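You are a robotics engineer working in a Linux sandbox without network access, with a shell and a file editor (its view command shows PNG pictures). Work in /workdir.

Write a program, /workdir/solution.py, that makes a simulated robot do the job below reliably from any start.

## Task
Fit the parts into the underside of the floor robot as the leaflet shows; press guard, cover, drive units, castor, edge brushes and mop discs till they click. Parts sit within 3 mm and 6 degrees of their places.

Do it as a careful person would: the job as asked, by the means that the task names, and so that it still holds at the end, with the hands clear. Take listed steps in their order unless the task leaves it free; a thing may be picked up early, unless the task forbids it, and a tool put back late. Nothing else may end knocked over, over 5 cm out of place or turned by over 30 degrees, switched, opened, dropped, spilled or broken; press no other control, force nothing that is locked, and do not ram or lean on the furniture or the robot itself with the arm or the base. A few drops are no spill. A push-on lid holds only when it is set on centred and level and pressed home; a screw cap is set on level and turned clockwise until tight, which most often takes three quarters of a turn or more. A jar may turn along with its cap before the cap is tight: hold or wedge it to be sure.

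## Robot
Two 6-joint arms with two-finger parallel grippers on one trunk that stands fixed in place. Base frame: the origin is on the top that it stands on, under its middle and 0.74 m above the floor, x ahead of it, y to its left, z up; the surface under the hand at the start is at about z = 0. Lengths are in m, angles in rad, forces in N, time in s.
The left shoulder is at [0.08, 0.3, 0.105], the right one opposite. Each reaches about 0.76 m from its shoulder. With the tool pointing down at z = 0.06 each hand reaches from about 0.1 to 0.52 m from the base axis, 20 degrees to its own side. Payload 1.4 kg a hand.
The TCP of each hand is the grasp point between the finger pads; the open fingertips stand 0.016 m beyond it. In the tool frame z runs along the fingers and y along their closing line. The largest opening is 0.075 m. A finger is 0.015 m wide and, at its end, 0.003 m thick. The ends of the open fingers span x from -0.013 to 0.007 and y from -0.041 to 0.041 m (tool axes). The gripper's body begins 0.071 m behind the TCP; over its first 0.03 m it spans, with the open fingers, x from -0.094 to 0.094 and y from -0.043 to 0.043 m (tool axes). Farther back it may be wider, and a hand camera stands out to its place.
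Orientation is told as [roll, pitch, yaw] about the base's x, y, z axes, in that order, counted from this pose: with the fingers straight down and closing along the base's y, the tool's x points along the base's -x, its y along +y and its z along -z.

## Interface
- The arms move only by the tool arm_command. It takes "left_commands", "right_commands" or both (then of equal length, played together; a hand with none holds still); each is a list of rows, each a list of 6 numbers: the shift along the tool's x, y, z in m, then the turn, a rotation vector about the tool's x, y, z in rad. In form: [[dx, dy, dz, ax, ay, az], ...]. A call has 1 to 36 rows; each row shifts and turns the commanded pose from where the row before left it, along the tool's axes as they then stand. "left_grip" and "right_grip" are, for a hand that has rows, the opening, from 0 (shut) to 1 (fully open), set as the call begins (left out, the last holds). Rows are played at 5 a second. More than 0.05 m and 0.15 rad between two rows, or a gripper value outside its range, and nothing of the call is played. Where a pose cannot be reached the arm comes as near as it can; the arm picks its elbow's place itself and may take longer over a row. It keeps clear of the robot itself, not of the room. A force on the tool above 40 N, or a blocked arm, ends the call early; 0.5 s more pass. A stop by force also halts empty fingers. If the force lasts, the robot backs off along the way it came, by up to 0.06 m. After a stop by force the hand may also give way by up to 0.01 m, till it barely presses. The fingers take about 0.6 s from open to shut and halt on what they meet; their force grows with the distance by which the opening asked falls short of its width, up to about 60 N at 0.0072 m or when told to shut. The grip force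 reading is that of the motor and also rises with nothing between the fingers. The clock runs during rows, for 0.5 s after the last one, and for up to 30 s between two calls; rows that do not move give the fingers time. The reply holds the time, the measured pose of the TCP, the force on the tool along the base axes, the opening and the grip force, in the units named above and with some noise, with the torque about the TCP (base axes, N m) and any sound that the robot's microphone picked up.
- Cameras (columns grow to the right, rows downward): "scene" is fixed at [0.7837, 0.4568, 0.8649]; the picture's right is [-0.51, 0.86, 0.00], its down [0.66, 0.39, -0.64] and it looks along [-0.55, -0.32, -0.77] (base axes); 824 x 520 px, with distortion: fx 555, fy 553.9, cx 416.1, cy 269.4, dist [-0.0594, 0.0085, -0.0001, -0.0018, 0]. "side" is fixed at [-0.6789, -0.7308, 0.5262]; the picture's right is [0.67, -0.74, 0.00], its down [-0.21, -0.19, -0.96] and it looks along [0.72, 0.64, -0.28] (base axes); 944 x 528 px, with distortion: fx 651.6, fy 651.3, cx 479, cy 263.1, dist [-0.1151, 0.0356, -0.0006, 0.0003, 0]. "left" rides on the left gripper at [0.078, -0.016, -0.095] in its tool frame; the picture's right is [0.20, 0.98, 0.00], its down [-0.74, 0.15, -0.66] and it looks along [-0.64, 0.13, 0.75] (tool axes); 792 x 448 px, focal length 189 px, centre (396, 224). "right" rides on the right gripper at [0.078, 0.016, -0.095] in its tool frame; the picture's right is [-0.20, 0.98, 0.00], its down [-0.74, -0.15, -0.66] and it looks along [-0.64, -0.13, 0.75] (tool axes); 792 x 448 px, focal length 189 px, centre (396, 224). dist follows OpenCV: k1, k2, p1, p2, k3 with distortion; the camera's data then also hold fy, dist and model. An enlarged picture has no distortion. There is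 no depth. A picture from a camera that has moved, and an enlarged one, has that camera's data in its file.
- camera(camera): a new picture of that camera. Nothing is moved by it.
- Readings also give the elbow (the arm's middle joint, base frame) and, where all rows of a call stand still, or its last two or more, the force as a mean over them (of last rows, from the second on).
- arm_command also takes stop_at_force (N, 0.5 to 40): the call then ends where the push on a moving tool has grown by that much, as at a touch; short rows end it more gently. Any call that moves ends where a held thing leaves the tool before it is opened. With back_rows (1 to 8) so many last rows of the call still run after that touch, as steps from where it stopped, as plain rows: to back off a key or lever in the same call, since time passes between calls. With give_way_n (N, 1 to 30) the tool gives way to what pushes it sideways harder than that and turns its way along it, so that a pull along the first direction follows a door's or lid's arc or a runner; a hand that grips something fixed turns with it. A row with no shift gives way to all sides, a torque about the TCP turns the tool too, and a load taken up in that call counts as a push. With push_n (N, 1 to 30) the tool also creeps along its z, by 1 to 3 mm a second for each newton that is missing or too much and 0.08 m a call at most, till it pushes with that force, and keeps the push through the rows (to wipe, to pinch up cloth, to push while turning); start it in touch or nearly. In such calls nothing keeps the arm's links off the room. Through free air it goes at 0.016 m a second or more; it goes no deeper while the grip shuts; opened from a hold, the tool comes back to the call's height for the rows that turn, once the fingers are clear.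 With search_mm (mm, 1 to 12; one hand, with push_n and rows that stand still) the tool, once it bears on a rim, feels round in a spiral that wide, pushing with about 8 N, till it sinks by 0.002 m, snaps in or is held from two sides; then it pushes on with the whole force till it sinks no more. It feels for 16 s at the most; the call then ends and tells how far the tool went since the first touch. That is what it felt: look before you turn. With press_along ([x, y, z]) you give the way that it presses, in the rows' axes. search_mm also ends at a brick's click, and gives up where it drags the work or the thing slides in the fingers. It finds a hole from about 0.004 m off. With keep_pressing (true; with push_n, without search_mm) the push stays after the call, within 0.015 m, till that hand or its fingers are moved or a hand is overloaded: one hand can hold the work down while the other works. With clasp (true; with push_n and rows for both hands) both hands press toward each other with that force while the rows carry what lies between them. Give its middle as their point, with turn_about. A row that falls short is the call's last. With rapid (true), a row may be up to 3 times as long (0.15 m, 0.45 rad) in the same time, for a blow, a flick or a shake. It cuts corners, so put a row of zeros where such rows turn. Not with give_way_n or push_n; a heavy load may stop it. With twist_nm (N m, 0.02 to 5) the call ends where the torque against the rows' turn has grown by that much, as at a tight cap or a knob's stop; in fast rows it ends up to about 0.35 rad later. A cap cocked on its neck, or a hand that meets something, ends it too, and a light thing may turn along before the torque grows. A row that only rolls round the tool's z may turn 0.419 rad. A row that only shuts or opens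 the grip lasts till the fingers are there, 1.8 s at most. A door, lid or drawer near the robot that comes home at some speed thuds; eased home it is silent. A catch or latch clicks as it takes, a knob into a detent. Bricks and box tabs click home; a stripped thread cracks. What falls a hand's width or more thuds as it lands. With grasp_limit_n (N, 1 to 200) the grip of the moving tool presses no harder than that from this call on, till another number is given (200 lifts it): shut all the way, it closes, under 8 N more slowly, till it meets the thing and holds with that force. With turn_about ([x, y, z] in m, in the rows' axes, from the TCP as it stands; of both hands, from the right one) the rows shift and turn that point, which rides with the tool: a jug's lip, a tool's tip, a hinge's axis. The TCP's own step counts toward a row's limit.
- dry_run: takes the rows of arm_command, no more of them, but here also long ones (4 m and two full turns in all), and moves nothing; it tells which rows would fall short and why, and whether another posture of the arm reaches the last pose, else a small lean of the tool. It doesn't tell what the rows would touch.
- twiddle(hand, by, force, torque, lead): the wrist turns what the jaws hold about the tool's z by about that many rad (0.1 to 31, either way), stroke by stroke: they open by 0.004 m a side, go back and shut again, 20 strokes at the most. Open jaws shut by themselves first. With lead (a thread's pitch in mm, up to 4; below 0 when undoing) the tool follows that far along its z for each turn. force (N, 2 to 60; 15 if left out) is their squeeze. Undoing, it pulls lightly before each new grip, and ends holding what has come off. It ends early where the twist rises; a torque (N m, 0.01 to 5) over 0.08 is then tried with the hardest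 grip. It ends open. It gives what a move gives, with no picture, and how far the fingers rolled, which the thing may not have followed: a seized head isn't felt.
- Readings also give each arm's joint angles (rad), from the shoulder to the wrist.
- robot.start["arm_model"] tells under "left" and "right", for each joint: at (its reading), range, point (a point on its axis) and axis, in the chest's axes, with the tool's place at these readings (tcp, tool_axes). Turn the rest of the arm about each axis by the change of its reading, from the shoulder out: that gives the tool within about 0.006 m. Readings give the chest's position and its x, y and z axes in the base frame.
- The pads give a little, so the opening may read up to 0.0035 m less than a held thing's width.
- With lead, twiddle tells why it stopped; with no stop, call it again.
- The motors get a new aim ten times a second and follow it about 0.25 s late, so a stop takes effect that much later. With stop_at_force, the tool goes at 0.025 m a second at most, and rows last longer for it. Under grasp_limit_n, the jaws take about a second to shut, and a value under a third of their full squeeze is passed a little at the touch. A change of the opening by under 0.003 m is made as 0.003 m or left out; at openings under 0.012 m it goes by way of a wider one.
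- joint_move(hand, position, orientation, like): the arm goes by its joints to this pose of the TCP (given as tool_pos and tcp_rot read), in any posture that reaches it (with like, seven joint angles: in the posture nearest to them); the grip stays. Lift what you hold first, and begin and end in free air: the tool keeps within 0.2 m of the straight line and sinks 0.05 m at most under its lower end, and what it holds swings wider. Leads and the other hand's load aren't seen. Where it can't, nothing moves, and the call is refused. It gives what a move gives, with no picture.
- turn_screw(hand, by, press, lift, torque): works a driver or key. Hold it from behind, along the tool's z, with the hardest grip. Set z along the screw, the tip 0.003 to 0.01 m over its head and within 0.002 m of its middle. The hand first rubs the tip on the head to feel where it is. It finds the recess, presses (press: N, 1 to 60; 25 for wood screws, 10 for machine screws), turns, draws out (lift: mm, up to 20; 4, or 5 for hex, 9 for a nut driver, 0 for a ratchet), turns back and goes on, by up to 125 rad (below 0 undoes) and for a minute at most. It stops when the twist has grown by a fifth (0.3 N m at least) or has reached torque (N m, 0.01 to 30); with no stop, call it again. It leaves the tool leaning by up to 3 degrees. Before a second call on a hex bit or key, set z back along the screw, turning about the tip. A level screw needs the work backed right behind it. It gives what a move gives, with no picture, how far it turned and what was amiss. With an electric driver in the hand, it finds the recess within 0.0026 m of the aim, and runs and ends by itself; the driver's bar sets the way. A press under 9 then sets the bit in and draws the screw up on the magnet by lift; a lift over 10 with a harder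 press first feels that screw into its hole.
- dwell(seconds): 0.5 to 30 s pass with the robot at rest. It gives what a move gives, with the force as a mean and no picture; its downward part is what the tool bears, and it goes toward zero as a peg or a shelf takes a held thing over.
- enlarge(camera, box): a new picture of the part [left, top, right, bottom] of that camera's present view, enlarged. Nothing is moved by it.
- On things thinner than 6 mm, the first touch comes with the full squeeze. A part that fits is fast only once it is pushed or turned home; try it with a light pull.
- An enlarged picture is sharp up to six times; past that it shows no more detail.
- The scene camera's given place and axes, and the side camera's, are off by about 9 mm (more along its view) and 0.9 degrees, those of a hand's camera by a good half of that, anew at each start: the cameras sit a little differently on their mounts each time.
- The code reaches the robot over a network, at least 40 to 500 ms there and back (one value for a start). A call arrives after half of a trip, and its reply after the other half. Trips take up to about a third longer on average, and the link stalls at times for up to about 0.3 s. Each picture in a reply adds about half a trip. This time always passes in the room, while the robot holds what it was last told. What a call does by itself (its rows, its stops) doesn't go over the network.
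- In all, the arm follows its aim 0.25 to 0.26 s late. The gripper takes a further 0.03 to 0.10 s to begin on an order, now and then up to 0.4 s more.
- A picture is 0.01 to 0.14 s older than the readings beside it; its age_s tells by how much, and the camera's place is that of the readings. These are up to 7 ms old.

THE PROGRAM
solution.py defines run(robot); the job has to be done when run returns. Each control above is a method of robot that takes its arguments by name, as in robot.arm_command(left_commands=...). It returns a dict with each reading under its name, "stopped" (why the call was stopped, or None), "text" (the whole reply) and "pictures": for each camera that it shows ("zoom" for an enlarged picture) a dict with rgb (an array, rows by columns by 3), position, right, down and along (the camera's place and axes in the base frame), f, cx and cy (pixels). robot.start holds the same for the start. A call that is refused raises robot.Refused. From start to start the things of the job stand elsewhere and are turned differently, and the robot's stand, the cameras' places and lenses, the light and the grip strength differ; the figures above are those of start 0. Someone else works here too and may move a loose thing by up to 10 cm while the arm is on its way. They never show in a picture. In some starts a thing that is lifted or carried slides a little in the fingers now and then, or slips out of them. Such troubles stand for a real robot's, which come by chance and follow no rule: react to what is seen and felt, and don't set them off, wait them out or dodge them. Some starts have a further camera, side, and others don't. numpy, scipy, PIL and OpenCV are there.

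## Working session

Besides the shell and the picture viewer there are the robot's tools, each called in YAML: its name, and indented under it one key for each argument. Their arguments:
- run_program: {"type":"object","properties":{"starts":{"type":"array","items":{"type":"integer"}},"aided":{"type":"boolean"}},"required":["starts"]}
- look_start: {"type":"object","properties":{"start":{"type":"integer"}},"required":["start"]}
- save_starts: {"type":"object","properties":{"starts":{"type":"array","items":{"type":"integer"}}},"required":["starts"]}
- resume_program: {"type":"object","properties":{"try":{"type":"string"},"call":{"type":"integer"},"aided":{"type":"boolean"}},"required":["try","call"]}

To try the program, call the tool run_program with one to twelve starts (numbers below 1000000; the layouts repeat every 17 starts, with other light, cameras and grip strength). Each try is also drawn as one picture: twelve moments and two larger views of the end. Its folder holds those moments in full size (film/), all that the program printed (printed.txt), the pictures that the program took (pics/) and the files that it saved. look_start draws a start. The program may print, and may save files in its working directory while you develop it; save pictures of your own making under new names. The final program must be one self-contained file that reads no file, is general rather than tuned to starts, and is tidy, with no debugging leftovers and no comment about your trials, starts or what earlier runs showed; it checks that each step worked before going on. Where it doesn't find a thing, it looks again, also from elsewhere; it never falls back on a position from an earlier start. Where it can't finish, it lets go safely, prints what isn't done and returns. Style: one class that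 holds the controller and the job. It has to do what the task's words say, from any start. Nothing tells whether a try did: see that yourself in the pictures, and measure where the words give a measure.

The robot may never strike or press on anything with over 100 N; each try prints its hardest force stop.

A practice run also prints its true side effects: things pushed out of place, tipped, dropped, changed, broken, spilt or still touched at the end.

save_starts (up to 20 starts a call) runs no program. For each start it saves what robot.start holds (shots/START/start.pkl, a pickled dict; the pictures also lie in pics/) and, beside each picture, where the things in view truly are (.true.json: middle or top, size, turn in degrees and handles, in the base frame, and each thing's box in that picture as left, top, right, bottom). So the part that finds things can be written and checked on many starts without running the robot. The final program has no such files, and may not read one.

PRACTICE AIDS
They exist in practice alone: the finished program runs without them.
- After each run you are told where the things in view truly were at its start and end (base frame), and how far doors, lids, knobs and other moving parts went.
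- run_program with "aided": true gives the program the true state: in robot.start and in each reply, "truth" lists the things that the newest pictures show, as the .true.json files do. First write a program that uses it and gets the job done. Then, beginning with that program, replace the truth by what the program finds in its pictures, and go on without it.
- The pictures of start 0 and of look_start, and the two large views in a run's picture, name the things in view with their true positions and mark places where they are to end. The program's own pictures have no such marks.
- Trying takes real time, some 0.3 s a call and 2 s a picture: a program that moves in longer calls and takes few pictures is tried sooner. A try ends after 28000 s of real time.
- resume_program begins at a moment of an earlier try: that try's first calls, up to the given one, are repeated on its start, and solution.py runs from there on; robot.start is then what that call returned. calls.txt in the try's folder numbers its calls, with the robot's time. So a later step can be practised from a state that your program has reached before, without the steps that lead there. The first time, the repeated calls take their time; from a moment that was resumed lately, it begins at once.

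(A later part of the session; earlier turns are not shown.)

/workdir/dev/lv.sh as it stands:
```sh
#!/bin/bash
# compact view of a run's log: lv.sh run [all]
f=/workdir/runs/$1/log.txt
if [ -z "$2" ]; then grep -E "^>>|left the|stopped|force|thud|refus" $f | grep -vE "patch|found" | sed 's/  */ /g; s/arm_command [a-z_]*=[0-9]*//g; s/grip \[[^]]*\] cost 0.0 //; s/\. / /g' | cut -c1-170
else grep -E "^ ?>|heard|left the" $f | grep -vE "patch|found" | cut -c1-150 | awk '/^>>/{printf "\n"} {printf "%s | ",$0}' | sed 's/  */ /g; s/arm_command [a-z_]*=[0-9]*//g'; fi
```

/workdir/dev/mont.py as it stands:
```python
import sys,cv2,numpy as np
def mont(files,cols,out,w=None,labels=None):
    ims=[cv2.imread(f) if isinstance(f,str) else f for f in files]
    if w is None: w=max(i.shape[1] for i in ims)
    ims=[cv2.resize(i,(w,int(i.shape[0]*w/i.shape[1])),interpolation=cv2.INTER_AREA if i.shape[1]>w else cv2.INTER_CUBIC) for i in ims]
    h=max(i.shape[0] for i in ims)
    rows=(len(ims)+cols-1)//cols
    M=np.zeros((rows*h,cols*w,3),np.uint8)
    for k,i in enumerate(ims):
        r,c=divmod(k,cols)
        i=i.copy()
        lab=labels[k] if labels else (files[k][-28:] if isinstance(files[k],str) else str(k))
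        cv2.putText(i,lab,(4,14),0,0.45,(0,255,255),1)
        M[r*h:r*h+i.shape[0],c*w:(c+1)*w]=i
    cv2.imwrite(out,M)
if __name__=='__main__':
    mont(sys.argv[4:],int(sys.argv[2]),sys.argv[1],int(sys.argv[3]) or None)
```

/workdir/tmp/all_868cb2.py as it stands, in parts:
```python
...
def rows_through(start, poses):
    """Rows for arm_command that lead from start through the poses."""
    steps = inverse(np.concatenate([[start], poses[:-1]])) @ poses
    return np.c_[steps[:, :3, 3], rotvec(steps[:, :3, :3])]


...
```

run_program:
  starts: [161,170,171,173,174,175,176,177,179,183]

```text
start 161: the program ran to its end; ended at 1615 s after 901 calls; force stops 0; side effects: none; picture: runs/029_start161/film.png
truly, at the start (base frame, m): floor robot middle [0.343, -0.13, 0.049], turned -90.0 degrees; brush roller middle [0.486, 0.168, 0.027], turned 127.0 degrees; battery pack middle [0.297, 0.118, 0.028], turned -173.0 degrees; dust box middle [0.33, -0.34, 0.029], turned -90.0 degrees; filter cassette middle [0.338, -0.513, 0.022], turned -16.0 degrees; roller guard middle [0.383, 0.182, 0.019], turned 92.0 degrees; battery cover middle [0.166, 0.137, 0.016], turned 46.0 degrees; drive unit middle [0.42, -0.324, 0.026], turned -8.0 degrees; edge brush middle [0.302, 0.219, 0.023], turned 108.0 degrees; mop disc middle [0.235, -0.335, 0.023], turned -90.0 degrees; drive unit middle [0.336, -0.426, 0.026], turned -6.0 degrees; edge brush middle [0.144, -0.008, 0.013], turned -151.0 degrees; mop disc middle [0.187, -0.412, 0.023], turned 169.0 degrees; ball castor middle [0.452, -0.511, 0.026], turned 104.0 degrees; floor robot board middle [0.335, -0.13, 0.006], turned -90.0 degrees
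truly, at the end (base frame, m): floor robot middle [0.343, -0.13, 0.049], turned -90.0 degrees; brush roller middle [0.341, -0.13, 0.076], turned -90.0 degrees; battery pack middle [0.411, -0.13, 0.066], turned -90.0 degrees; dust box middle [0.264, -0.129, 0.067], turned 90.0 degrees; filter cassette middle [0.264, -0.129, 0.084], turned 90.0 degrees; roller guard middle [0.341, -0.13, 0.081], turned -90.0 degrees; battery cover middle [0.411, -0.13, 0.08], turned 91.0 degrees; drive unit middle [0.339, -0.022, 0.077], turned -90.0 degrees; edge brush middle [0.432, -0.051, 0.085], turned 46.0 degrees; mop disc middle [0.261, -0.199, 0.085], turned -16.0 degrees; drive unit middle [0.339, -0.238, 0.077], turned -90.0 degrees; edge brush middle [0.434, -0.212, 0.085], turned 103.0 degrees; mop disc middle [0.261, -0.061, 0.085], turned 155.0 degrees; ball castor middle [0.459, -0.13, 0.073], turned -105.0 degrees; floor robot board middle [0.335, -0.13, 0.006], turned -90.0 degrees
All parts are fitted.
real 1382

start 170: the program ran to its end; ended at 1600 s after 807 calls; force stops 0; side effects: none; picture: runs/029_start170/film.png
truly, at the start (base frame, m): floor robot middle [0.343, 0.17, 0.049], turned -90.0 degrees; brush roller middle [0.455, 0.416, 0.028], turned 101.0 degrees; battery pack middle [0.292, 0.421, 0.028], turned 178.0 degrees; dust box middle [0.33, -0.04, 0.029], turned -90.0 degrees; filter cassette middle [0.485, -0.18, 0.022], turned -17.0 degrees; roller guard middle [0.375, 0.44, 0.019], turned -90.0 degrees; battery cover middle [0.195, 0.39, 0.018], turned 149.0 degrees; drive unit middle [0.435, -0.02, 0.039], turned -90.0 degrees; edge brush middle [0.287, 0.5, 0.023], turned -90.0 degrees; mop disc middle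 [0.144, -0.072, 0.011], turned -118.0 degrees; drive unit middle [0.427, -0.09, 0.026], turned 44.0 degrees; edge brush middle [0.207, 0.534, 0.023], turned -81.0 degrees; mop disc middle [0.256, -0.038, 0.023], turned -6.0 degrees; ball castor middle [0.382, -0.191, 0.026], turned -141.0 degrees; floor robot board middle [0.335, 0.17, 0.006], turned -90.0 degrees; floor robot leaflet middle [0.612, 0.173, 0.133], turned -91.0 degrees
truly, at the end (base frame, m): floor robot middle [0.343, 0.17, 0.049], turned -90.0 degrees; brush roller middle [0.341, 0.171, 0.076], turned -90.0 degrees; battery pack middle [0.411, 0.171, 0.066], turned -90.0 degrees; dust box middle [0.264, 0.171, 0.067], turned -90.0 degrees; filter cassette middle [0.263, 0.17, 0.084], turned 90.0 degrees; roller guard middle [0.341, 0.17, 0.081], turned 90.0 degrees; battery cover middle [0.411, 0.17, 0.08], turned 90.0 degrees; drive unit middle [0.339, 0.278, 0.077], turned -90.0 degrees; edge brush middle [0.424, 0.094, 0.085], turned -165.0 degrees; mop disc middle [0.261, 0.101, 0.085], turned -148.0 degrees; drive unit middle [0.339, 0.062, 0.077], turned 90.0 degrees; edge brush middle [0.419, 0.253, 0.085], turned -81.0 degrees; mop disc middle [0.261, 0.239, 0.085], turned 26.0 degrees; ball castor middle [0.459, 0.17, 0.073], turned -168.0 degrees; floor robot board middle [0.335, 0.17, 0.006], turned -90.0 degrees
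Trying again: the brush roller is not where it was.
All parts are fitted.
real 1322

start 171: the program ran to its end; ended at 2896 s after 1263 calls; force stops 0; side effects: none; picture: runs/029_start171/film.png
truly, at the start (base frame, m): floor robot middle [0.337, -0.132, 0.049], turned -91.0 degrees; brush roller middle [0.5, 0.19, 0.025], turned -109.0 degrees; battery pack middle [0.297, 0.083, 0.028], turned -91.0 degrees; dust box middle [0.334, -0.329, 0.029], turned -179.0 degrees; filter cassette middle [0.454, -0.394, 0.022], turned -27.0 degrees; roller guard middle [0.373, 0.137, 0.019], turned -91.0 degrees; battery cover middle [0.167, 0.085, 0.017], turned 18.0 degrees; drive unit middle [0.426, -0.324, 0.039], turned -91.0 degrees; edge brush middle [0.293, 0.221, 0.023], turned -118.0 degrees; mop disc middle [0.223, -0.467, 0.023], turned -178.0 degrees; drive unit middle [0.495, -0.511, 0.024], turned -9.0 degrees; edge brush middle [0.186, 0.249, 0.023], turned 122.0 degrees; mop disc middle [0.137, -0.443, 0.011], turned 72.0 degrees; ball castor middle [0.309, -0.425, 0.026], turned 59.0 degrees; floor robot board middle [0.329, -0.132, 0.006], turned -91.0 degrees
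truly, at the end (base frame, m): floor robot middle [0.337, -0.132, 0.049], turned -91.0 degrees; brush roller middle [0.335, -0.132, 0.076], turned -91.0 degrees; battery pack middle [0.405, -0.133, 0.066], turned -90.0 degrees; dust box middle [0.257, -0.131, 0.067], turned -91.0 degrees; filter cassette middle [0.258, -0.13, 0.084], turned 89.0 degrees; roller guard middle [0.335, -0.132, 0.081], turned -91.0 degrees; battery cover middle [0.405, -0.133, 0.08], turned -91.0 degrees; drive unit middle [0.331, -0.24, 0.077], turned -91.0 degrees; edge brush middle [0.415, -0.21, 0.085], turned -151.0 degrees; mop disc middle [0.254, -0.2, 0.085], turned -104.0 degrees; drive unit middle [0.334, -0.024, 0.077], turned -91.0 degrees; edge brush middle [0.428, -0.053, 0.085], turned 58.0 degrees; mop disc middle [0.256, -0.062, 0.085], turned 126.0 degrees; ball castor middle [0.453, -0.134, 0.073], turned 138.0 degrees
Trying again: the battery cover is not held as it should be.
Trying again: the drive unit is not where it was.
Trying again: the left arm does not get where it should.
All parts are fitted.
real 1968

start 173: the program ran to its end; ended at 1462 s after 783 calls; force stops 0; side effects: none; picture: runs/029_start173/film.png
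truly, at the start (base frame, m): floor robot middle [0.343, 0.17, 0.049], turned -90.0 degrees; brush roller middle [0.505, 0.442, 0.025], turned -155.0 degrees; battery pack middle [0.3, 0.385, 0.028], turned -90.0 degrees; dust box middle [0.33, -0.04, 0.029], turned -90.0 degrees; filter cassette middle [0.345, -0.147, 0.022], turned -157.0 degrees; roller guard middle [0.375, 0.44, 0.019], turned -90.0 degrees; battery cover middle [0.207, 0.362, 0.018], turned -163.0 degrees; drive unit middle [0.435, -0.02, 0.039], turned -90.0 degrees; edge brush middle [0.306, 0.521, 0.023], turned 83.0 degrees; mop disc middle [0.199, -0.17, 0.023], turned 79.0 degrees; drive unit middle [0.414, -0.218, 0.026], turned -94.0 degrees; edge brush middle [0.187, 0.51, 0.023], turned -169.0 degrees; mop disc middle [0.123, -0.046, 0.011], turned 61.0 degrees; ball castor middle [0.487, -0.131, 0.026], turned 67.0 degrees; floor robot board middle [0.335, 0.17, 0.006], turned -90.0 degrees; floor robot leaflet middle [0.605, 0.17, 0.133], turned -90.0 degrees
truly, at the end (base frame, m): floor robot middle [0.343, 0.17, 0.049], turned -90.0 degrees; brush roller middle [0.341, 0.17, 0.076], turned -90.0 degrees; battery pack middle [0.411, 0.17, 0.066], turned -90.0 degrees; dust box middle [0.263, 0.17, 0.067], turned -90.0 degrees; filter cassette middle [0.263, 0.17, 0.084], turned -90.0 degrees; roller guard middle [0.341, 0.17, 0.081], turned -90.0 degrees; battery cover middle [0.411, 0.17, 0.08], turned -90.0 degrees; drive unit middle [0.339, 0.062, 0.077], turned -90.0 degrees; edge brush middle [0.434, 0.085, 0.085], turned 80.0 degrees; mop disc middle [0.261, 0.239, 0.085], turned 137.0 degrees; drive unit middle [0.339, 0.278, 0.077], turned -90.0 degrees; edge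 brush middle [0.431, 0.248, 0.085], turned 39.0 degrees; mop disc middle [0.261, 0.101, 0.085], turned 90.0 degrees; ball castor middle [0.459, 0.17, 0.073], turned 120.0 degrees; teal card box inner wall middle [0.082, 0.412, -0.103], turned to 0.0 degrees (shut 90.0, open 0.0); teal card box front wall middle [0.082, 0.361, -0.103], turned to -0.0 degrees (shut 90.0, open 0.0)
truly, parts that move: teal card box inner wall turns from 90 (shut) to 0 (open) degrees: 0 at the start, 0 to 0 on the way, 0 at the end; teal card box front wall turns from 90 (shut) to 0 (open) degrees: -0 at the start, -0 to -0 on the way, -0 at the end; teal card box back wall turns from 90 (shut) to 0 (open) degrees: -0 at the start, -0 to -0 on the way, -0 at the end; teal card box lid turns from 90 (shut) to 0 (open) degrees: -0 at the start, -0 to -0 on the way, -0 at the end
All parts are fitted.
real 1288

start 174: the program ran to its end; ended at 2162 s after 1058 calls; force stops 0; side effects: none; picture: runs/029_start174/film.png
truly, at the start (base frame, m): floor robot middle [0.339, 0.09, 0.049], turned -90.0 degrees; brush roller middle [0.444, 0.361, 0.028], turned -90.0 degrees; battery pack middle [0.295, 0.305, 0.028], turned -90.0 degrees; dust box middle [0.327, -0.12, 0.029], turned -90.0 degrees; filter cassette middle [0.385, -0.209, 0.022], turned -96.0 degrees; roller guard middle [0.367, 0.402, 0.019], turned 86.0 degrees; battery cover middle [0.02, 0.159, 0.006], turned -113.0 degrees; drive unit middle [0.432, -0.099, 0.039], turned -90.0 degrees; edge brush middle [0.286, 0.436, 0.023], turned 77.0 degrees; mop disc middle [0.143, -0.219, 0.011], turned -110.0 degrees; drive unit middle [0.466, -0.151, 0.026], turned 74.0 degrees; edge brush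 middle [0.175, 0.46, 0.023], turned -58.0 degrees; mop disc middle [0.24, -0.138, 0.023], turned 76.0 degrees; ball castor middle [0.508, -0.345, 0.014], turned -71.0 degrees; floor robot board middle [0.331, 0.09, 0.006], turned -90.0 degrees; floor robot leaflet middle [0.605, 0.07, 0.133], turned -90.0 degrees
truly, at the end (base frame, m): floor robot middle [0.339, 0.09, 0.049], turned -90.0 degrees; brush roller middle [0.336, 0.091, 0.076], turned -89.0 degrees; battery pack middle [0.407, 0.091, 0.066], turned -90.0 degrees; dust box middle [0.259, 0.089, 0.067], turned -90.0 degrees; filter cassette middle [0.26, 0.089, 0.084], turned -90.0 degrees; roller guard middle [0.337, 0.09, 0.081], turned 91.0 degrees; battery cover middle [0.407, 0.091, 0.08], turned -90.0 degrees; drive unit middle [0.336, -0.018, 0.077], turned -90.0 degrees; edge brush middle [0.423, -0.001, 0.085], turned 1.0 degrees; mop disc middle [0.256, 0.159, 0.085], turned -127.0 degrees; drive unit middle [0.334, 0.198, 0.077], turned 91.0 degrees; edge brush middle [0.414, 0.173, 0.085], turned -74.0 degrees; mop disc middle [0.257, 0.021, 0.085], turned 89.0 degrees; ball castor middle [0.455, 0.091, 0.073], turned -111.0 degrees
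truly, parts that move: teal card box right side turns from 90 (shut) to 0 (open) degrees: 0 at the start, 0 to 0 on the way, 0 at the end; teal card box right back ear turns from 90 (shut) to 0 (open) degrees: 0 at the start, 0 to 0 on the way, 0 at the end; teal card box right front ear turns from 90 (shut) to 0 (open) degrees: -0 at the start, -0 to -0 on the way, -0 at the end
Trying again: the brush roller is not where it was.
Trying again: the fingers do not get around the battery cover.
Trying again: the drive unit is not held as it should be.
Trying again: the fingers do not get around the drive unit.
Trying again: the fingers do not get around the drive unit.
Trying again: the fingers do not get around the drive unit.
Trying again: the fingers do not get around the drive unit.
All parts are fitted.
real 1615

start 175: the program ran to its end; ended at 1606 s after 810 calls; force stops 0; side effects: none; picture: runs/029_start175/film.png
truly, at the start (base frame, m): floor robot middle [0.343, -0.23, 0.049], turned -90.0 degrees; brush roller middle [0.45, 0.04, 0.028], turned -90.0 degrees; battery pack middle [0.29, 0.014, 0.028], turned 12.0 degrees; dust box middle [0.361, -0.416, 0.029], turned 90.0 degrees; filter cassette middle [0.376, -0.502, 0.022], turned -109.0 degrees; roller guard middle [0.374, 0.078, 0.019], turned 95.0 degrees; battery cover middle [0.165, -0.007, 0.016], turned -17.0 degrees; drive unit middle [0.435, -0.42, 0.039], turned -90.0 degrees; edge brush middle [0.287, 0.1, 0.023], turned -90.0 degrees; mop disc middle [0.128, -0.479, 0.011], turned 54.0 degrees; drive unit middle [0.322, -0.625, 0.026], turned -87.0 degrees; edge brush middle [0.136, 0.093, 0.011], turned 149.0 degrees; mop disc middle [0.223, -0.474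, 0.023], turned -40.0 degrees; ball castor middle [0.61, -0.57, 0.014], turned -3.0 degrees; floor robot board middle [0.335, -0.23, 0.006], turned -90.0 degrees; floor robot leaflet middle [0.605, -0.23, 0.133], turned -90.0 degrees
truly, at the end (base frame, m): floor robot middle [0.343, -0.23, 0.049], turned -90.0 degrees; brush roller middle [0.341, -0.23, 0.076], turned -90.0 degrees; battery pack middle [0.411, -0.23, 0.066], turned -90.0 degrees; dust box middle [0.361, -0.416, 0.029], turned 90.0 degrees; filter cassette middle [0.376, -0.502, 0.022], turned -109.0 degrees; roller guard middle [0.341, -0.23, 0.081], turned 90.0 degrees; battery cover middle [0.411, -0.23, 0.08], turned -90.0 degrees; drive unit middle [0.339, -0.338, 0.077], turned -90.0 degrees; edge brush middle [0.287, 0.1, 0.023], turned -90.0 degrees; mop disc middle [0.128, -0.479, 0.011], turned 54.0 degrees; drive unit middle [0.339, -0.122, 0.077], turned 91.0 degrees; edge brush middle [0.136, 0.093, 0.011], turned 149.0 degrees; mop disc middle [0.223, -0.474, 0.023], turned -40.0 degrees; ball castor middle [0.248, -0.029, 0.035], turned -135.0 degrees; floor robot board middle [0.335, -0.23, 0.006], turned -90.0 degrees
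Trying again: the castor is not in its place.
Stopping: the castor could not be fitted.
Not fitted: castor, dust box, filter, edge brush, edge brush, mop disc, mop disc.
real 1389

start 176: the program ran to its end; ended at 1674 s after 910 calls; force stops 0; side effects: none; picture: runs/029_start176/film.png
truly, at the start (base frame, m): floor robot middle [0.342, 0.193, 0.049], turned -90.0 degrees; brush roller middle [0.498, 0.512, 0.026], turned -58.0 degrees; battery pack middle [0.302, 0.43, 0.028], turned 77.0 degrees; dust box middle [0.33, -0.017, 0.029], turned -90.0 degrees; filter cassette middle [0.359, -0.139, 0.022], turned 104.0 degrees; roller guard middle [0.373, 0.463, 0.019], turned -90.0 degrees; battery cover middle [0.133, 0.429, 0.012], turned -26.0 degrees; drive unit middle [0.458, 0.013, 0.026], turned 58.0 degrees; edge brush middle [0.285, 0.523, 0.023], turned -90.0 degrees; mop disc middle [0.141, -0.033, 0.011], turned 106.0 degrees; drive unit middle [0.485, -0.159, 0.026], turned -50.0 degrees; edge brush middle [0.15, 0.54, 0.013], turned 8.0 degrees; mop disc middle [0.165, -0.154, 0.019], turned -110.0 degrees; ball castor middle [0.298, -0.091, 0.026], turned 77.0 degrees
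truly, at the end (base frame, m): floor robot middle [0.342, 0.193, 0.049], turned -90.0 degrees; brush roller middle [0.34, 0.193, 0.076], turned -90.0 degrees; battery pack middle [0.409, 0.194, 0.066], turned 90.0 degrees; dust box middle [0.262, 0.193, 0.067], turned -90.0 degrees; filter cassette middle [0.262, 0.192, 0.084], turned 91.0 degrees; roller guard middle [0.34, 0.193, 0.081], turned -90.0 degrees; battery cover middle [0.41, 0.193, 0.08], turned 90.0 degrees; drive unit middle [0.337, 0.301, 0.077], turned 90.0 degrees; edge brush middle [0.421, 0.116, 0.085], turned -148.0 degrees; mop disc middle [0.26, 0.123, 0.085], turned -149.0 degrees; drive unit middle [0.339, 0.085, 0.077], turned 90.0 degrees; edge brush middle [0.423, 0.285, 0.085], turned -166.0 degrees; mop disc middle [0.26, 0.261, 0.085], turned -24.0 degrees; ball castor middle [0.458, 0.194, 0.073], turned 89.0 degrees; floor robot board middle [0.334, 0.193, 0.006], turned -90.0 degrees
Trying again: the left arm was stopped on its way.
All parts are fitted.
real 1434

start 177: the program ran to its end; ended at 1998 s after 948 calls; force stops 0; side effects: none; picture: runs/029_start177/film.png
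truly, at the start (base frame, m): floor robot middle [0.343, -0.23, 0.049], turned -90.0 degrees; brush roller middle [0.465, 0.099, 0.028], turned -63.0 degrees; battery pack middle [0.3, -0.015, 0.028], turned -90.0 degrees; dust box middle [0.33, -0.44, 0.029], turned -90.0 degrees; filter cassette middle [0.316, -0.626, 0.02], turned 25.0 degrees; roller guard middle [0.375, 0.04, 0.019], turned -90.0 degrees; battery cover middle [0.135, -0.03, 0.012], turned 32.0 degrees; drive unit middle [0.401, -0.436, 0.026], turned -171.0 degrees; edge brush middle [0.287, 0.1, 0.023], turned -90.0 degrees; mop disc middle [0.129, -0.487, 0.011], turned 80.0 degrees; drive unit middle [0.511, -0.489, 0.022], turned 0.0 degrees; edge brush middle [0.132, 0.119, 0.011], turned -35.0 degrees; mop disc middle [0.224, -0.506, 0.023], turned -47.0 degrees; ball castor middle [0.433, -0.599, 0.026], turned -7.0 degrees; floor robot board middle [0.335, -0.23, 0.006], turned -90.0 degrees; floor robot leaflet middle [0.605, -0.23, 0.133], turned -90.0 degrees
truly, at the end (base frame, m): floor robot middle [0.343, -0.23, 0.049], turned -90.0 degrees; brush roller middle [0.341, -0.23, 0.076], turned -90.0 degrees; battery pack middle [0.411, -0.229, 0.066], turned 90.0 degrees; dust box middle [0.262, -0.23, 0.067], turned 90.0 degrees; filter cassette middle [0.262, -0.231, 0.084], turned 90.0 degrees; roller guard middle [0.341, -0.23, 0.081], turned -90.0 degrees; battery cover middle [0.411, -0.23, 0.08], turned -90.0 degrees; drive unit middle [0.339, -0.122, 0.077], turned 90.0 degrees; edge brush middle [0.419, -0.142, 0.085], turned -123.0 degrees; mop disc middle [0.261, -0.161, 0.085], turned -176.0 degrees; drive unit middle [0.339, -0.338, 0.077], turned 89.0 degrees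; edge brush middle [0.42, -0.309, 0.085], turned -131.0 degrees; mop disc middle [0.261, -0.299, 0.085], turned -18.0 degrees; ball castor middle [0.459, -0.23, 0.073], turned 151.0 degrees; floor robot board middle [0.335, -0.23, 0.006], turned -90.0 degrees
Trying again: the drive unit is not held as it should be.
All parts are fitted.
real 1553

start 179: the program ran to its end; ended at 1307 s after 667 calls; force stops 0; side effects: none; picture: runs/029_start179/film.png
truly, at the start (base frame, m): floor robot middle [0.343, 0.17, 0.049], turned -90.0 degrees; brush roller middle [0.49, 0.524, 0.027], turned -22.0 degrees; battery pack middle [0.3, 0.385, 0.028], turned -90.0 degrees; dust box middle [0.33, -0.04, 0.029], turned -90.0 degrees; filter cassette middle [0.309, -0.198, 0.022], turned -85.0 degrees; roller guard middle [0.375, 0.44, 0.019], turned -90.0 degrees; battery cover middle [0.163, 0.4, 0.015], turned 68.0 degrees; drive unit middle [0.454, -0.052, 0.026], turned -101.0 degrees; edge brush middle [0.303, 0.558, 0.023], turned -96.0 degrees; mop disc middle [0.235, -0.035, 0.023], turned -90.0 degrees; drive unit middle [0.388, -0.09, 0.026], turned 177.0 degrees; edge brush middle [0.157, 0.571, 0.014], turned 174.0 degrees; mop disc middle [0.137, -0.031, 0.011], turned 176.0 degrees; ball castor middle [0.458, -0.168, 0.026], turned 176.0 degrees
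truly, at the end (base frame, m): floor robot middle [0.343, 0.17, 0.049], turned -90.0 degrees; brush roller middle [0.341, 0.17, 0.076], turned -90.0 degrees; battery pack middle [0.41, 0.17, 0.066], turned -90.0 degrees; dust box middle [0.263, 0.171, 0.067], turned -90.0 degrees; filter cassette middle [0.263, 0.17, 0.084], turned 90.0 degrees; roller guard middle [0.341, 0.17, 0.081], turned -90.0 degrees; battery cover middle [0.411, 0.17, 0.08], turned 90.0 degrees; drive unit middle [0.339, 0.062, 0.077], turned -90.0 degrees; edge brush middle [0.429, 0.079, 0.085], turned 23.0 degrees; mop disc middle [0.261, 0.239, 0.085], turned -60.0 degrees; drive unit middle [0.339, 0.278, 0.077], turned 90.0 degrees; edge brush middle [0.427, 0.246, 0.085], turned 5.0 degrees; mop disc middle [0.261, 0.101, 0.085], turned -96.0 degrees; ball castor middle [0.459, 0.17, 0.073], turned -21.0 degrees; floor robot board middle [0.335, 0.17, 0.006], turned -90.0 degrees
All parts are fitted.
real 1200

start 183: the program ran to its end; ended at 2437 s after 1179 calls; force stops 0; side effects: none; picture: runs/029_start183/film.png
truly, at the start (base frame, m): floor robot middle [0.343, 0.17, 0.049], turned -90.0 degrees; brush roller middle [0.466, 0.536, 0.027], turned -69.0 degrees; battery pack middle [0.287, 0.409, 0.028], turned -81.0 degrees; dust box middle [0.33, -0.04, 0.029], turned -90.0 degrees; filter cassette middle [0.327, -0.18, 0.022], turned 79.0 degrees; roller guard middle [0.375, 0.44, 0.019], turned -90.0 degrees; battery cover middle [0.095, 0.466, 0.006], turned -85.0 degrees; drive unit middle [0.482, -0.027, 0.026], turned 0.0 degrees; edge brush middle [0.297, 0.521, 0.023], turned 157.0 degrees; mop disc middle [0.251, -0.03, 0.023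], turned -15.0 degrees; drive unit middle [0.411, -0.084, 0.026], turned 29.0 degrees; edge brush middle [0.205, 0.364, 0.023], turned 151.0 degrees; mop disc middle [0.192, -0.144, 0.023], turned -63.0 degrees; ball castor middle [0.47, -0.13, 0.026], turned -132.0 degrees
truly, at the end (base frame, m): floor robot middle [0.342, 0.17, 0.049], turned -90.0 degrees; brush roller middle [0.341, 0.17, 0.076], turned -90.0 degrees; battery pack middle [0.41, 0.171, 0.066], turned 90.0 degrees; dust box middle [0.262, 0.171, 0.067], turned -90.0 degrees; filter cassette middle [0.261, 0.171, 0.084], turned 90.0 degrees; roller guard middle [0.34, 0.17, 0.081], turned -90.0 degrees; battery cover middle [0.41, 0.17, 0.08], turned -90.0 degrees; drive unit middle [0.339, 0.062, 0.077], turned 90.0 degrees; edge brush middle [0.433, 0.087, 0.085], turned 94.0 degrees; mop disc middle [0.261, 0.101, 0.085], turned -153.0 degrees; drive unit middle [0.338, 0.278, 0.077], turned -90.0 degrees; edge brush middle [0.43, 0.249, 0.085], turned 42.0 degrees; mop disc middle [0.26, 0.239, 0.085], turned -143.0 degrees; ball castor middle [0.458, 0.17, 0.073], turned -107.0 degrees; floor robot board middle [0.335, 0.17, 0.006], turned -90.0 degrees
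Trying again: the right arm does not get where it should.
Trying again: the right arm does not get where it should.
Trying again: the castor does not go in.
All parts are fitted.
real 1882
```

```bash
cd /workdir; sort -n tmp/mem.txt | tail -1; dev/lv.sh 029_start175 | tail -28; for n in 171 174 183; do echo == $n; dev/lv.sh 029_start$n | awk '!/tilt [0-3] to seat/' ; done
```

```text
1853
>> 168 roller guard right total 7.6 from [384 79 5.] tilt 3 to seat
>> 217 battery right total 1.3 from [311 9 12.] tilt 0 to seat
>> 248 battery cover right total 1.2 from [187 -18 9.] tilt 11 to seat
>> 296 drive unit right total 1.1 from [ 481 -416 12.] tilt 0 to seat
>> 345 drive unit right grip [-10 0 -11 -69 -69 69.] cost 0.4 total 6.4 from [ 374 -612 18.] tilt 69 to [263 -93 26.] tilt 90
>> 349 drive unit right total 5.4 from [ 366 -607 26.] tilt 87 to [263 -67 26.] tilt 90
>> 364 drive unit right total 5.4 from [ 369 -611 72.] tilt 93 to [ 120 -146 14.] tilt 90
>> 373 drive unit left grip [ 7 0 -4 35 35 85.] cost 0.4 total 4.4 from [ 120 -146 14.] tilt 90 to [270 -40 12.] tilt 0
>> 393 drive unit right total 1.1 from [270 -40 12.] tilt 0 to seat
>> 447 castor right total 8.3 from [ 662 -533 14.] tilt 90 to [ 170 -108 14.] tilt 90
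>> 480 castor right total 3.7 from [ 170 -108 14.] tilt 90 to [270 -80 12.] tilt 0
>> 503 castor right total 1.2 from [270 -80 12.] tilt 0 to seat
>> 555 castor right total 1.3 from [ 496 -226 78.] tilt 18 to seat
>> 560 castor right total 1.6 from [ 495 -223 68.] tilt 19 to seat
>> 565 castor right total 3.9 from [ 492 -233 71.] tilt 47 to [ 240 -120 12.] tilt 0
>> 586 castor right total 1.2 from [ 240 -120 12.] tilt 0 to seat
>> 607 castor right total 1.2 from [ 243 -124 50.] tilt 5 to seat
>> 652 castor right total 1.4 from [ 495 -226 74.] tilt 0 to seat
>> 657 castor right total 1.3 from [ 504 -222 64.] tilt 8 to seat
>> 662 castor right total 3.2 from [ 494 -234 67.] tilt 36 to [ 240 -120 12.] tilt 0
>> 666 castor right total 3.1 from [ 491 -223 65.] tilt 36 to [ 240 -120 12.] tilt 0
>> 686 castor right total 3.1 from [ 493 -228 114.] tilt 44 to [270 -80 12.] tilt 0
>> 695 castor right total 1.2 from [270 -80 12.] tilt 0 to seat
>> 699 castor right total 1.2 from [258 -87 12.] tilt 0 to seat
744  z 108.5 F [-2.2, -0.7, 5.5] op 0.0275 40.9 stopped in row 3 (right hand): the arm was blocked; the commanded pose is now the measured one stops so far: 1
>> 750 TROUBLE the castor is not in its place
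>> 761 castor right total 5.0 from [ 485 -233 87.] tilt 70 to [162 -60 14.] tilt 90
>> 780 castor left total 3.7 from [162 -60 14.] tilt 90 to [270 -40 12.] tilt 0
== 171
>> 267 brush roller left total 5.1 from [563 155 0.] tilt 0 to [390 360 0.] tilt 0
>> 286 brush roller left total 3.5 from [556 156 43.] tilt 1 to [390 360 0.] tilt 0
>> 336 roller guard left grip [-50 -0 4 0 0 180.] cost 7.6 total 22.3 from [365 120 3.] tilt 2 to [270 360 0.] tilt 0
>> 521 battery cover left total 3.5 from [166 75 16.] tilt 23 to [240 40 12.] tilt 0
>> 527 battery cover right total 1.9 from [162 71 10.] tilt 13 to seat
>> 545 TROUBLE the battery cover is not held as it should be
>> 563 battery cover right total 1.5 from [156 72 15.] tilt 19 to seat
>> 678 drive unit left total 1.5 from [359 170 15.] tilt 13 to seat
>> 684 TROUBLE the drive unit is not where it was
>> 827 drive unit right grip [ 6 0 -3 31 31 86.] cost 0.4 total 4.1 from [ 496 -538 14.] tilt 66 to [ 390 -480 12.] tilt 0
>> 914 castor right total 4.9 from [ 269 -429 26.] tilt 90 to [ 120 -103 14.] tilt 90
>> 938 castor left total 3.9 from [ 120 -103 14.] tilt 90 to [240 40 12.] tilt 0
>> 1079 edge brush left total 2.6 from [181 225 3.] tilt 14 to seat
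>> 1088 TROUBLE the left arm does not get where it should
>> 1137 edge brush left total 6.2 from [292 203 -1.] tilt 1 to [210 40 12.] tilt 0
== 174
>> 130 TROUBLE the brush roller is not where it was
>> 184 roller guard left grip [50 -0 4 0 0 0.] cost 7.3 total 20.2 from [375 419 2.] tilt 2 to [390 360 12.] tilt 0
>> 285 battery cover left grip [ -2 1 1 -15 4 155.] cost 4.3 total 11.2 from [ 17 189 0.] tilt 0 to [390 400 12.] tilt 0
>> 322 TROUBLE the fingers do not get around the battery cover
>> 330 battery cover left grip [-20 -2 0 30 -8 152.] cost 5.2 total 13.2 from [ 17 185 0.] tilt 0 to [390 360 12.] tilt 0
>> 348 battery cover left total 2.5 from [ 21 178 49.] tilt 3 to [240 360 12.] tilt 0
408  z 86.5 F [-1.5, -0.3, -1.3] op 0.0022 0.0 stopped in row 8 (right hand): the held thing left the tool; the commanded pose is now the measured one 
>> 408 TROUBLE the drive unit is not held as it should be
>> 476 drive unit right total 5.8 from [ 447 -162 27.] tilt 88 to [ 253 -223 26.] tilt 90
>> 495 drive unit left grip [ 7 0 -4 35 35 85.] cost 0.4 total 4.4 from [ 253 -223 26.] tilt 90 to [420 440 12.] tilt 0
>> 516 TROUBLE the fingers do not get around the drive unit
>> 520 drive unit left grip [ 7 0 -4 35 35 85.] cost 0.4 total 5.1 from [ 254 -227 26.] tilt 90 to [420 440 12.] tilt 0
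>> 533 TROUBLE the fingers do not get around the drive unit
>> 537 drive unit right total 5.5 from [ 254 -229 26.] tilt 90 to [ 210 -226 26.] tilt 90
>> 553 drive unit left grip [ 7 0 -4 35 35 85.] cost 0.4 total 4.5 from [ 210 -226 26.] tilt 90 to [420 440 12.] tilt 0
>> 588 TROUBLE the fingers do not get around the drive unit
>> 593 drive unit left grip [ 7 0 -4 35 35 85.] cost 0.4 total 5.4 from [ 214 -231 26.] tilt 90 to [420 440 12.] tilt 0
>> 627 TROUBLE the fingers do not get around the drive unit
>> 632 drive unit right total 5.7 from [ 214 -231 26.] tilt 90 to [ 270 -226 26.] tilt 90
>> 648 drive unit left grip [ 7 0 -4 35 35 85.] cost 0.4 total 4.6 from [ 270 -226 26.] tilt 90 to [420 440 12.] tilt 0
>> 721 castor right total 4.0 from [ 507 -331 14.] tilt 90 to [240 -40 12.] tilt 0
>> 1003 mop disc right total 2.2 from [ 124 -190 -0.] tilt 0 to [210 -40 12.] tilt 0
== 183
>> 124 brush roller left total 1.2 from [484 527 14.] tilt 5 to seat
>> 273 drive unit right total 5.6 from [ 375 -111 26.] tilt 90 to [ 386 -360 14.] tilt 90
>> 294 drive unit right grip [ 7 0 -4 35 35 85.] cost 0.4 total 4.6 from [ 386 -360 14.] tilt 90 to [120 -80 0.] tilt 0
>> 323 TROUBLE the right arm does not get where it should
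>> 405 drive unit right grip [ 9 0 -8 54 54 78.] cost 0.4 total 6.9 from [500 -42 28.] tilt 89 to [ 413 -133 26.] tilt 90
>> 434 drive unit left grip [ 8 0 -5 39 39 84.] cost 0.4 total 4.6 from [ 413 -133 26.] tilt 90 to [210 480 12.] tilt 0
>> 520 castor right total 3.8 from [ 466 -128 26.] tilt 90 to [120 -80 0.] tilt 0
>> 541 TROUBLE the right arm does not get where it should
>> 566 castor right total 3.9 from [ 466 -121 26.] tilt 90 to [ 120 -120 0.] tilt 0
>> 706 TROUBLE the castor does not go in
>> 915 filter right total 3.0 from [ 313 -188 16.] tilt 9 to [120 -0 0.] tilt 0
```

```bash
cd /workdir; sed -n '/^>> 503 castor/,/^>> 565/p' runs/029_start175/log.txt | grep -vE "enlarge|checkpoint" | sed 's/arm_command //; s/right_commands=/n/; s/  */ /g' | cut -c1-140
```

```text
>> 503 castor right grip [ -0. 2. 1. -10. -0. 0.] cost 0.0 total 1.2 from [270. -80. 12.] tilt 0 to seat
504 n28 z 150.9 F [0.1, 0.9, -1.2] op 0.0362 0.1 
505 n6 z 94.5 F [0.4, -1.3, -0.3] op 0.0362 0.0 
506 n4 right_grip=0.6 z 93.9 F [0.4, -0.2, 1.0] op 0.0451 0.0 
 part q 0.82 c 0.80 e 0.92 s 0.74 n 136 [ 0. 0.6 0.1 0.6 0.5 -0. ]
 twin q 0.83 c 0.80 e 0.92 s 0.74 n 136 [ 0. 0.6 0.1 0.7 0.6 -0.3]
508 n6 z 74.7 F [-0.2, -0.5, 2.2] op 0.0451 0.2 
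509 n3 z 71.0 F [0.5, -0.9, -0.1] op 0.0451 0.1 
510 n3 z 71.9 F [1.5, 1.6, -0.6] op 0.0451 0.0 
 part q 0.79 c 0.69 e 0.95 s 0.75 n 133 [ 0.5 0.4 0.8 0.1 -0.3 -0. ]
512 n7 z 48.5 F [-0.7, -0.7, 0.6] op 0.0451 0.2 
513 n3 z 45.9 F [-0.6, -1.0, 1.3] op 0.0451 0.0 
514 n3 z 46.3 F [0.9, 2.0, 0.8] op 0.0451 0.1 
515 n3 z 46.5 F [1.1, 0.4, 0.4] op 0.0451 0.2 
516 n4 grasp_limit_n=45.0 right_grip=0.0 z 47.3 F [1.1, 0.3, -0.1] op 0.0275 41.2 
517 n10 z 94.7 F [-1.1, -0.2, -1.5] op 0.0275 40.5 
 part q 0.60 c 0.56 e 0.80 s 0.52 n 100 [ 0. 0.7 -1. 2.1 -1.5 -0. ]
 part q 0.58 c 0.65 e 0.72 s 0.43 n 108 [ 0.1 -0.2 -3.5 12.1 -5.1 -0.1]
 part q 0.56 c 0.56 e 0.76 s 0.54 n 101 [ 3.7 5.7 -7.7 -3.6 -0.9 0. ]
521 n14 z 211.9 F [-2.5, -2.3, -1.9] op 0.0275 41.0 
522 n12 z 135.2 F [-4.4, 0.3, -1.8] op 0.0275 40.7 
 part q 0.71 c 0.73 e 0.83 s 0.55 n 97 [ 2. 0.1 -2.5 -0.1 1.6 -0. ]
 part q 0.70 c 0.75 e 0.80 s 0.65 n 101 [ 6.3 1.1 -7.1 -1.1 7.3 -0. ]
 deck q 0.58 c 0.46 e 0.86 s 0.84 n 208 [-0.6 -1.3 -0.6 0.2 0.3 -0. ]
 > 525 miss [ -3.5 0.9 -21.2 0.6 -1. -0.2]
526 n6 z 109.3 F [3.6, -0.6, 0.8] op 0.0275 40.6 
527 n3 z 115.5 F [3.1, 1.8, 0.0] op 0.0275 40.9 
528 n3 z 115.2 F [2.1, 0.0, 0.4] op 0.0275 40.8 
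529 n3 z 115.0 F [0.4, 0.4, 0.7] op 0.0275 40.8 
530 n3 z 114.9 F [0.0, 0.5, 0.5] op 0.0275 40.4 
 part q 0.68 c 0.68 e 0.83 s 0.65 n 99 [ 0.9 0.3 -0.2 -1.1 3.2 0. ]
 part q 0.69 c 0.75 e 0.79 s 0.65 n 108 [ 3.4 0.7 -6.7 -3.1 14.5 0.1]
 deck q 0.55 c 0.49 e 0.78 s 0.79 n 212 [ 1.1 0.8 0.5 -0.4 0.8 -0.8]
 > 533 miss [ 1.3 1.3 -0.9 0.3 -2.8 -0.8]
534 n4 z 108.9 F [2.6, 0.5, 0.8] op 0.0275 41.4 
535 n3 z 112.7 F [2.4, 0.6, 0.8] op 0.0275 41.0 
536 n3 z 113.2 F [2.2, -0.2, 0.1] op 0.0275 41.1 
537 n3 z 113.1 F [0.7, 0.9, -0.1] op 0.0275 41.0 
538 n3 z 113.0 F [0.0, 0.2, -1.0] op 0.0275 41.0 
 part q 0.63 c 0.61 e 0.81 s 0.49 n 102 [ 0.3 0.1 -2.9 0.3 1.5 -0. ]
 part q 0.71 c 0.71 e 0.84 s 0.68 n 99 [ 1.3 0.4 -4.1 -1. 8.3 -0. ]
 deck q 0.49 c 0.37 e 0.80 s 0.83 n 192 [ 0.2 -0.7 0.5 0.3 0.3 -0. ]
 > 541 miss [ 1.2 1.2 5.7 1.5 -8.9 0.4]
542 n6 z 114.2 F [3.1, 1.1, 1.1] op 0.0275 41.0 
543 n3 z 117.9 F [3.0, 0.0, 0.8] op 0.0275 41.1 
544 n3 z 117.5 F [1.1, -0.3, 0.7] op 0.0275 41.5 
545 n3 z 117.8 F [-0.6, 0.2, 0.1] op 0.0275 41.0 
546 n3 z 117.3 F [-0.7, -0.2, -0.3] op 0.0275 41.1 
 part q 0.70 c 0.66 e 0.86 s 0.59 n 105 [-2. -0.4 1.5 -0.3 -0.6 0. ]
 deck q 0.54 c 0.44 e 0.81 s 0.82 n 199 [ 0.5 -0.1 -0. 0. 0.1 0.1]
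 > 548 miss [ 3.3 2.2 -0.8 -0. -0. 0.1]
549 n5 z 109.1 F [-1.7, -0.2, -1.1] op 0.0275 41.0 
 > 549 dipped [-4.1 -2.9 -4.5 -0.3 1.3 -0.2]
550 n8 z 108.7 F [-0.6, 0.3, 7.2] op 0.0275 41.2 
 > 550 down [-3.6 -2.2 13.2 0. 0.2 -0. ]
551 n4 right_grip=0.487 z 109.2 F [-0.6, 0.5, 0.0] op 0.0365 0.0 
552 n10 z 155.9 F [-2.9, -0.8, -1.6] op 0.0365 0.2 
 deck q 0.62 c 0.58 e 0.81 s 0.83 n 191 [-0. 0.3 0. 0. 0.2 0.1]
 part q 0.26 c 0.13 e 0.72 s 0.30 n 104 [-2.2 -1.8 -0.1 0.4 -0.6 -0. ]
 part q 0.48 c 0.66 e 0.59 s 0.48 n 128 [ -0.6 6.1 -0.2 -16.1 -9.5 0. ]
 > 555 seated [ -0.7 6.1 23.8 -16.1 -9.5 -0. ]
>> 555 castor right grip [ -0. 3. 1. -20. -0. 0.] cost 0.0 total 1.3 from [ 496. -226. 78.] tilt 18 to seat
556 n16 z 162.8 F [-2.7, -1.0, -0.7] op 0.0365 0.0 
557 n4 right_grip=0.555 z 163.0 F [-0.9, -1.3, -1.0] op 0.0413 0.0 
 part q 0.53 c 0.73 e 0.62 s 0.36 n 133 [ 5.2 -4.2 -2. 1.8 1.4 -0.2]
 twin q 0.54 c 0.73 e 0.63 s 0.37 n 133 [ 4.9 -4.6 -1.5 1.9 1.4 -0.3]
 part q 0.54 c 0.68 e 0.66 s 0.44 n 135 [ 3.4 -3.2 0.9 -5.5 4.9 -0. ]
 twin q 0.57 c 0.73 e 0.66 s 0.48 n 135 [ 3.7 -2.7 0.1 -7.1 5.8 -0.3]
 part q 0.61 c 0.77 e 0.69 s 0.53 n 123 [ 6.1 1.8 -10.1 2. 16.5 -5. ]
 twin q 0.59 c 0.78 e 0.66 s 0.53 n 114 [ 7.1 3.2 -11.7 2.7 16.2 -5. ]
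>> 560 castor right grip [ -0. 5. 1. -30. -0. 0.] cost 0.0 total 1.6 from [ 495. -223. 68.] tilt 19 to seat
561 n12 z 153.7 F [-1.4, -0.3, -0.5] op 0.0413 0.1 
562 n4 right_grip=0.589 z 153.7 F [-3.3, -1.1, -2.3] op 0.0445 0.1 
 part q 0.53 c 0.79 e 0.60 s 0.40 n 125 [-0.1 -0.8 -0.3 -5. -1. 1.3]
 twin q 0.57 c 0.78 e 0.65 s 0.48 n 126 [ 1.3 -1.5 -1.1 -10.4 -2.8 3.2]
 part q 0.55 c 0.79 e 0.61 s 0.54 n 126 [ 1.2 -1.6 -1.1 -11.1 -4.2 3.7]
 twin q 0.53 c 0.79 e 0.59 s 0.56 n 128 [ 1.4 -1.6 -1.3 -11.9 -2.9 3.7]
 part q 0.78 c 0.84 e 0.84 s 0.76 n 138 [ 1.9 -1.7 -2.9 -23.4 15.9 0.5]
 twin q 0.78 c 0.84 e 0.85 s 0.76 n 138 [ 2. -1.6 -3. -23.6 15.8 0.2]
 twin q 0.48 c 0.43 e 0.73 s 0.61 n 100 [ -2.2 -9. -13.5 -84.7 -119.5 102.2]
>> 565 castor right grip [ -0. 8. -4. -50. -0. 0.] cost 0.0 total 3.9 from [ 492. -233. 71.] tilt 47 to [ 240. -120. 12.] tilt 0
```

```bash
cd /workdir/runs/029_start175; ls v05[0-6]*; cd ../..; python dev/mont.py tmp/m.png 4 440 $(ls runs/029_start175/v05{11,18,23,31,39,47,55,58}_part*.jpg runs/029_start175/v05{48,53}_deck*.jpg)
```

```text
v0507_part.jpg
v0507_twin.jpg
v0511_part.jpg
v0518_part.jpg
v0519_part.jpg
v0520_part.jpg
v0523_part.jpg
v0524_part.jpg
v0525_deck.jpg
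v0531_part.jpg
v0532_part.jpg
v0533_deck.jpg
v0539_part.jpg
v0540_part.jpg
v0541_deck.jpg
v0547_part.jpg
v0548_deck.jpg
v0553_deck.jpg
v0554_part.jpg
v0555_part.jpg
v0558_part.jpg
v0558_twin.jpg
v0559_part.jpg
v0559_twin.jpg
v0560_part.jpg
v0560_twin.jpg
v0563_part.jpg
v0563_twin.jpg
v0564_part.jpg
v0564_twin.jpg
v0565_part.jpg
v0565_twin.jpg
v0565_twinb.jpg
v0568_part.jpg
v0568_twin.jpg
v0568_twinb.jpg
```

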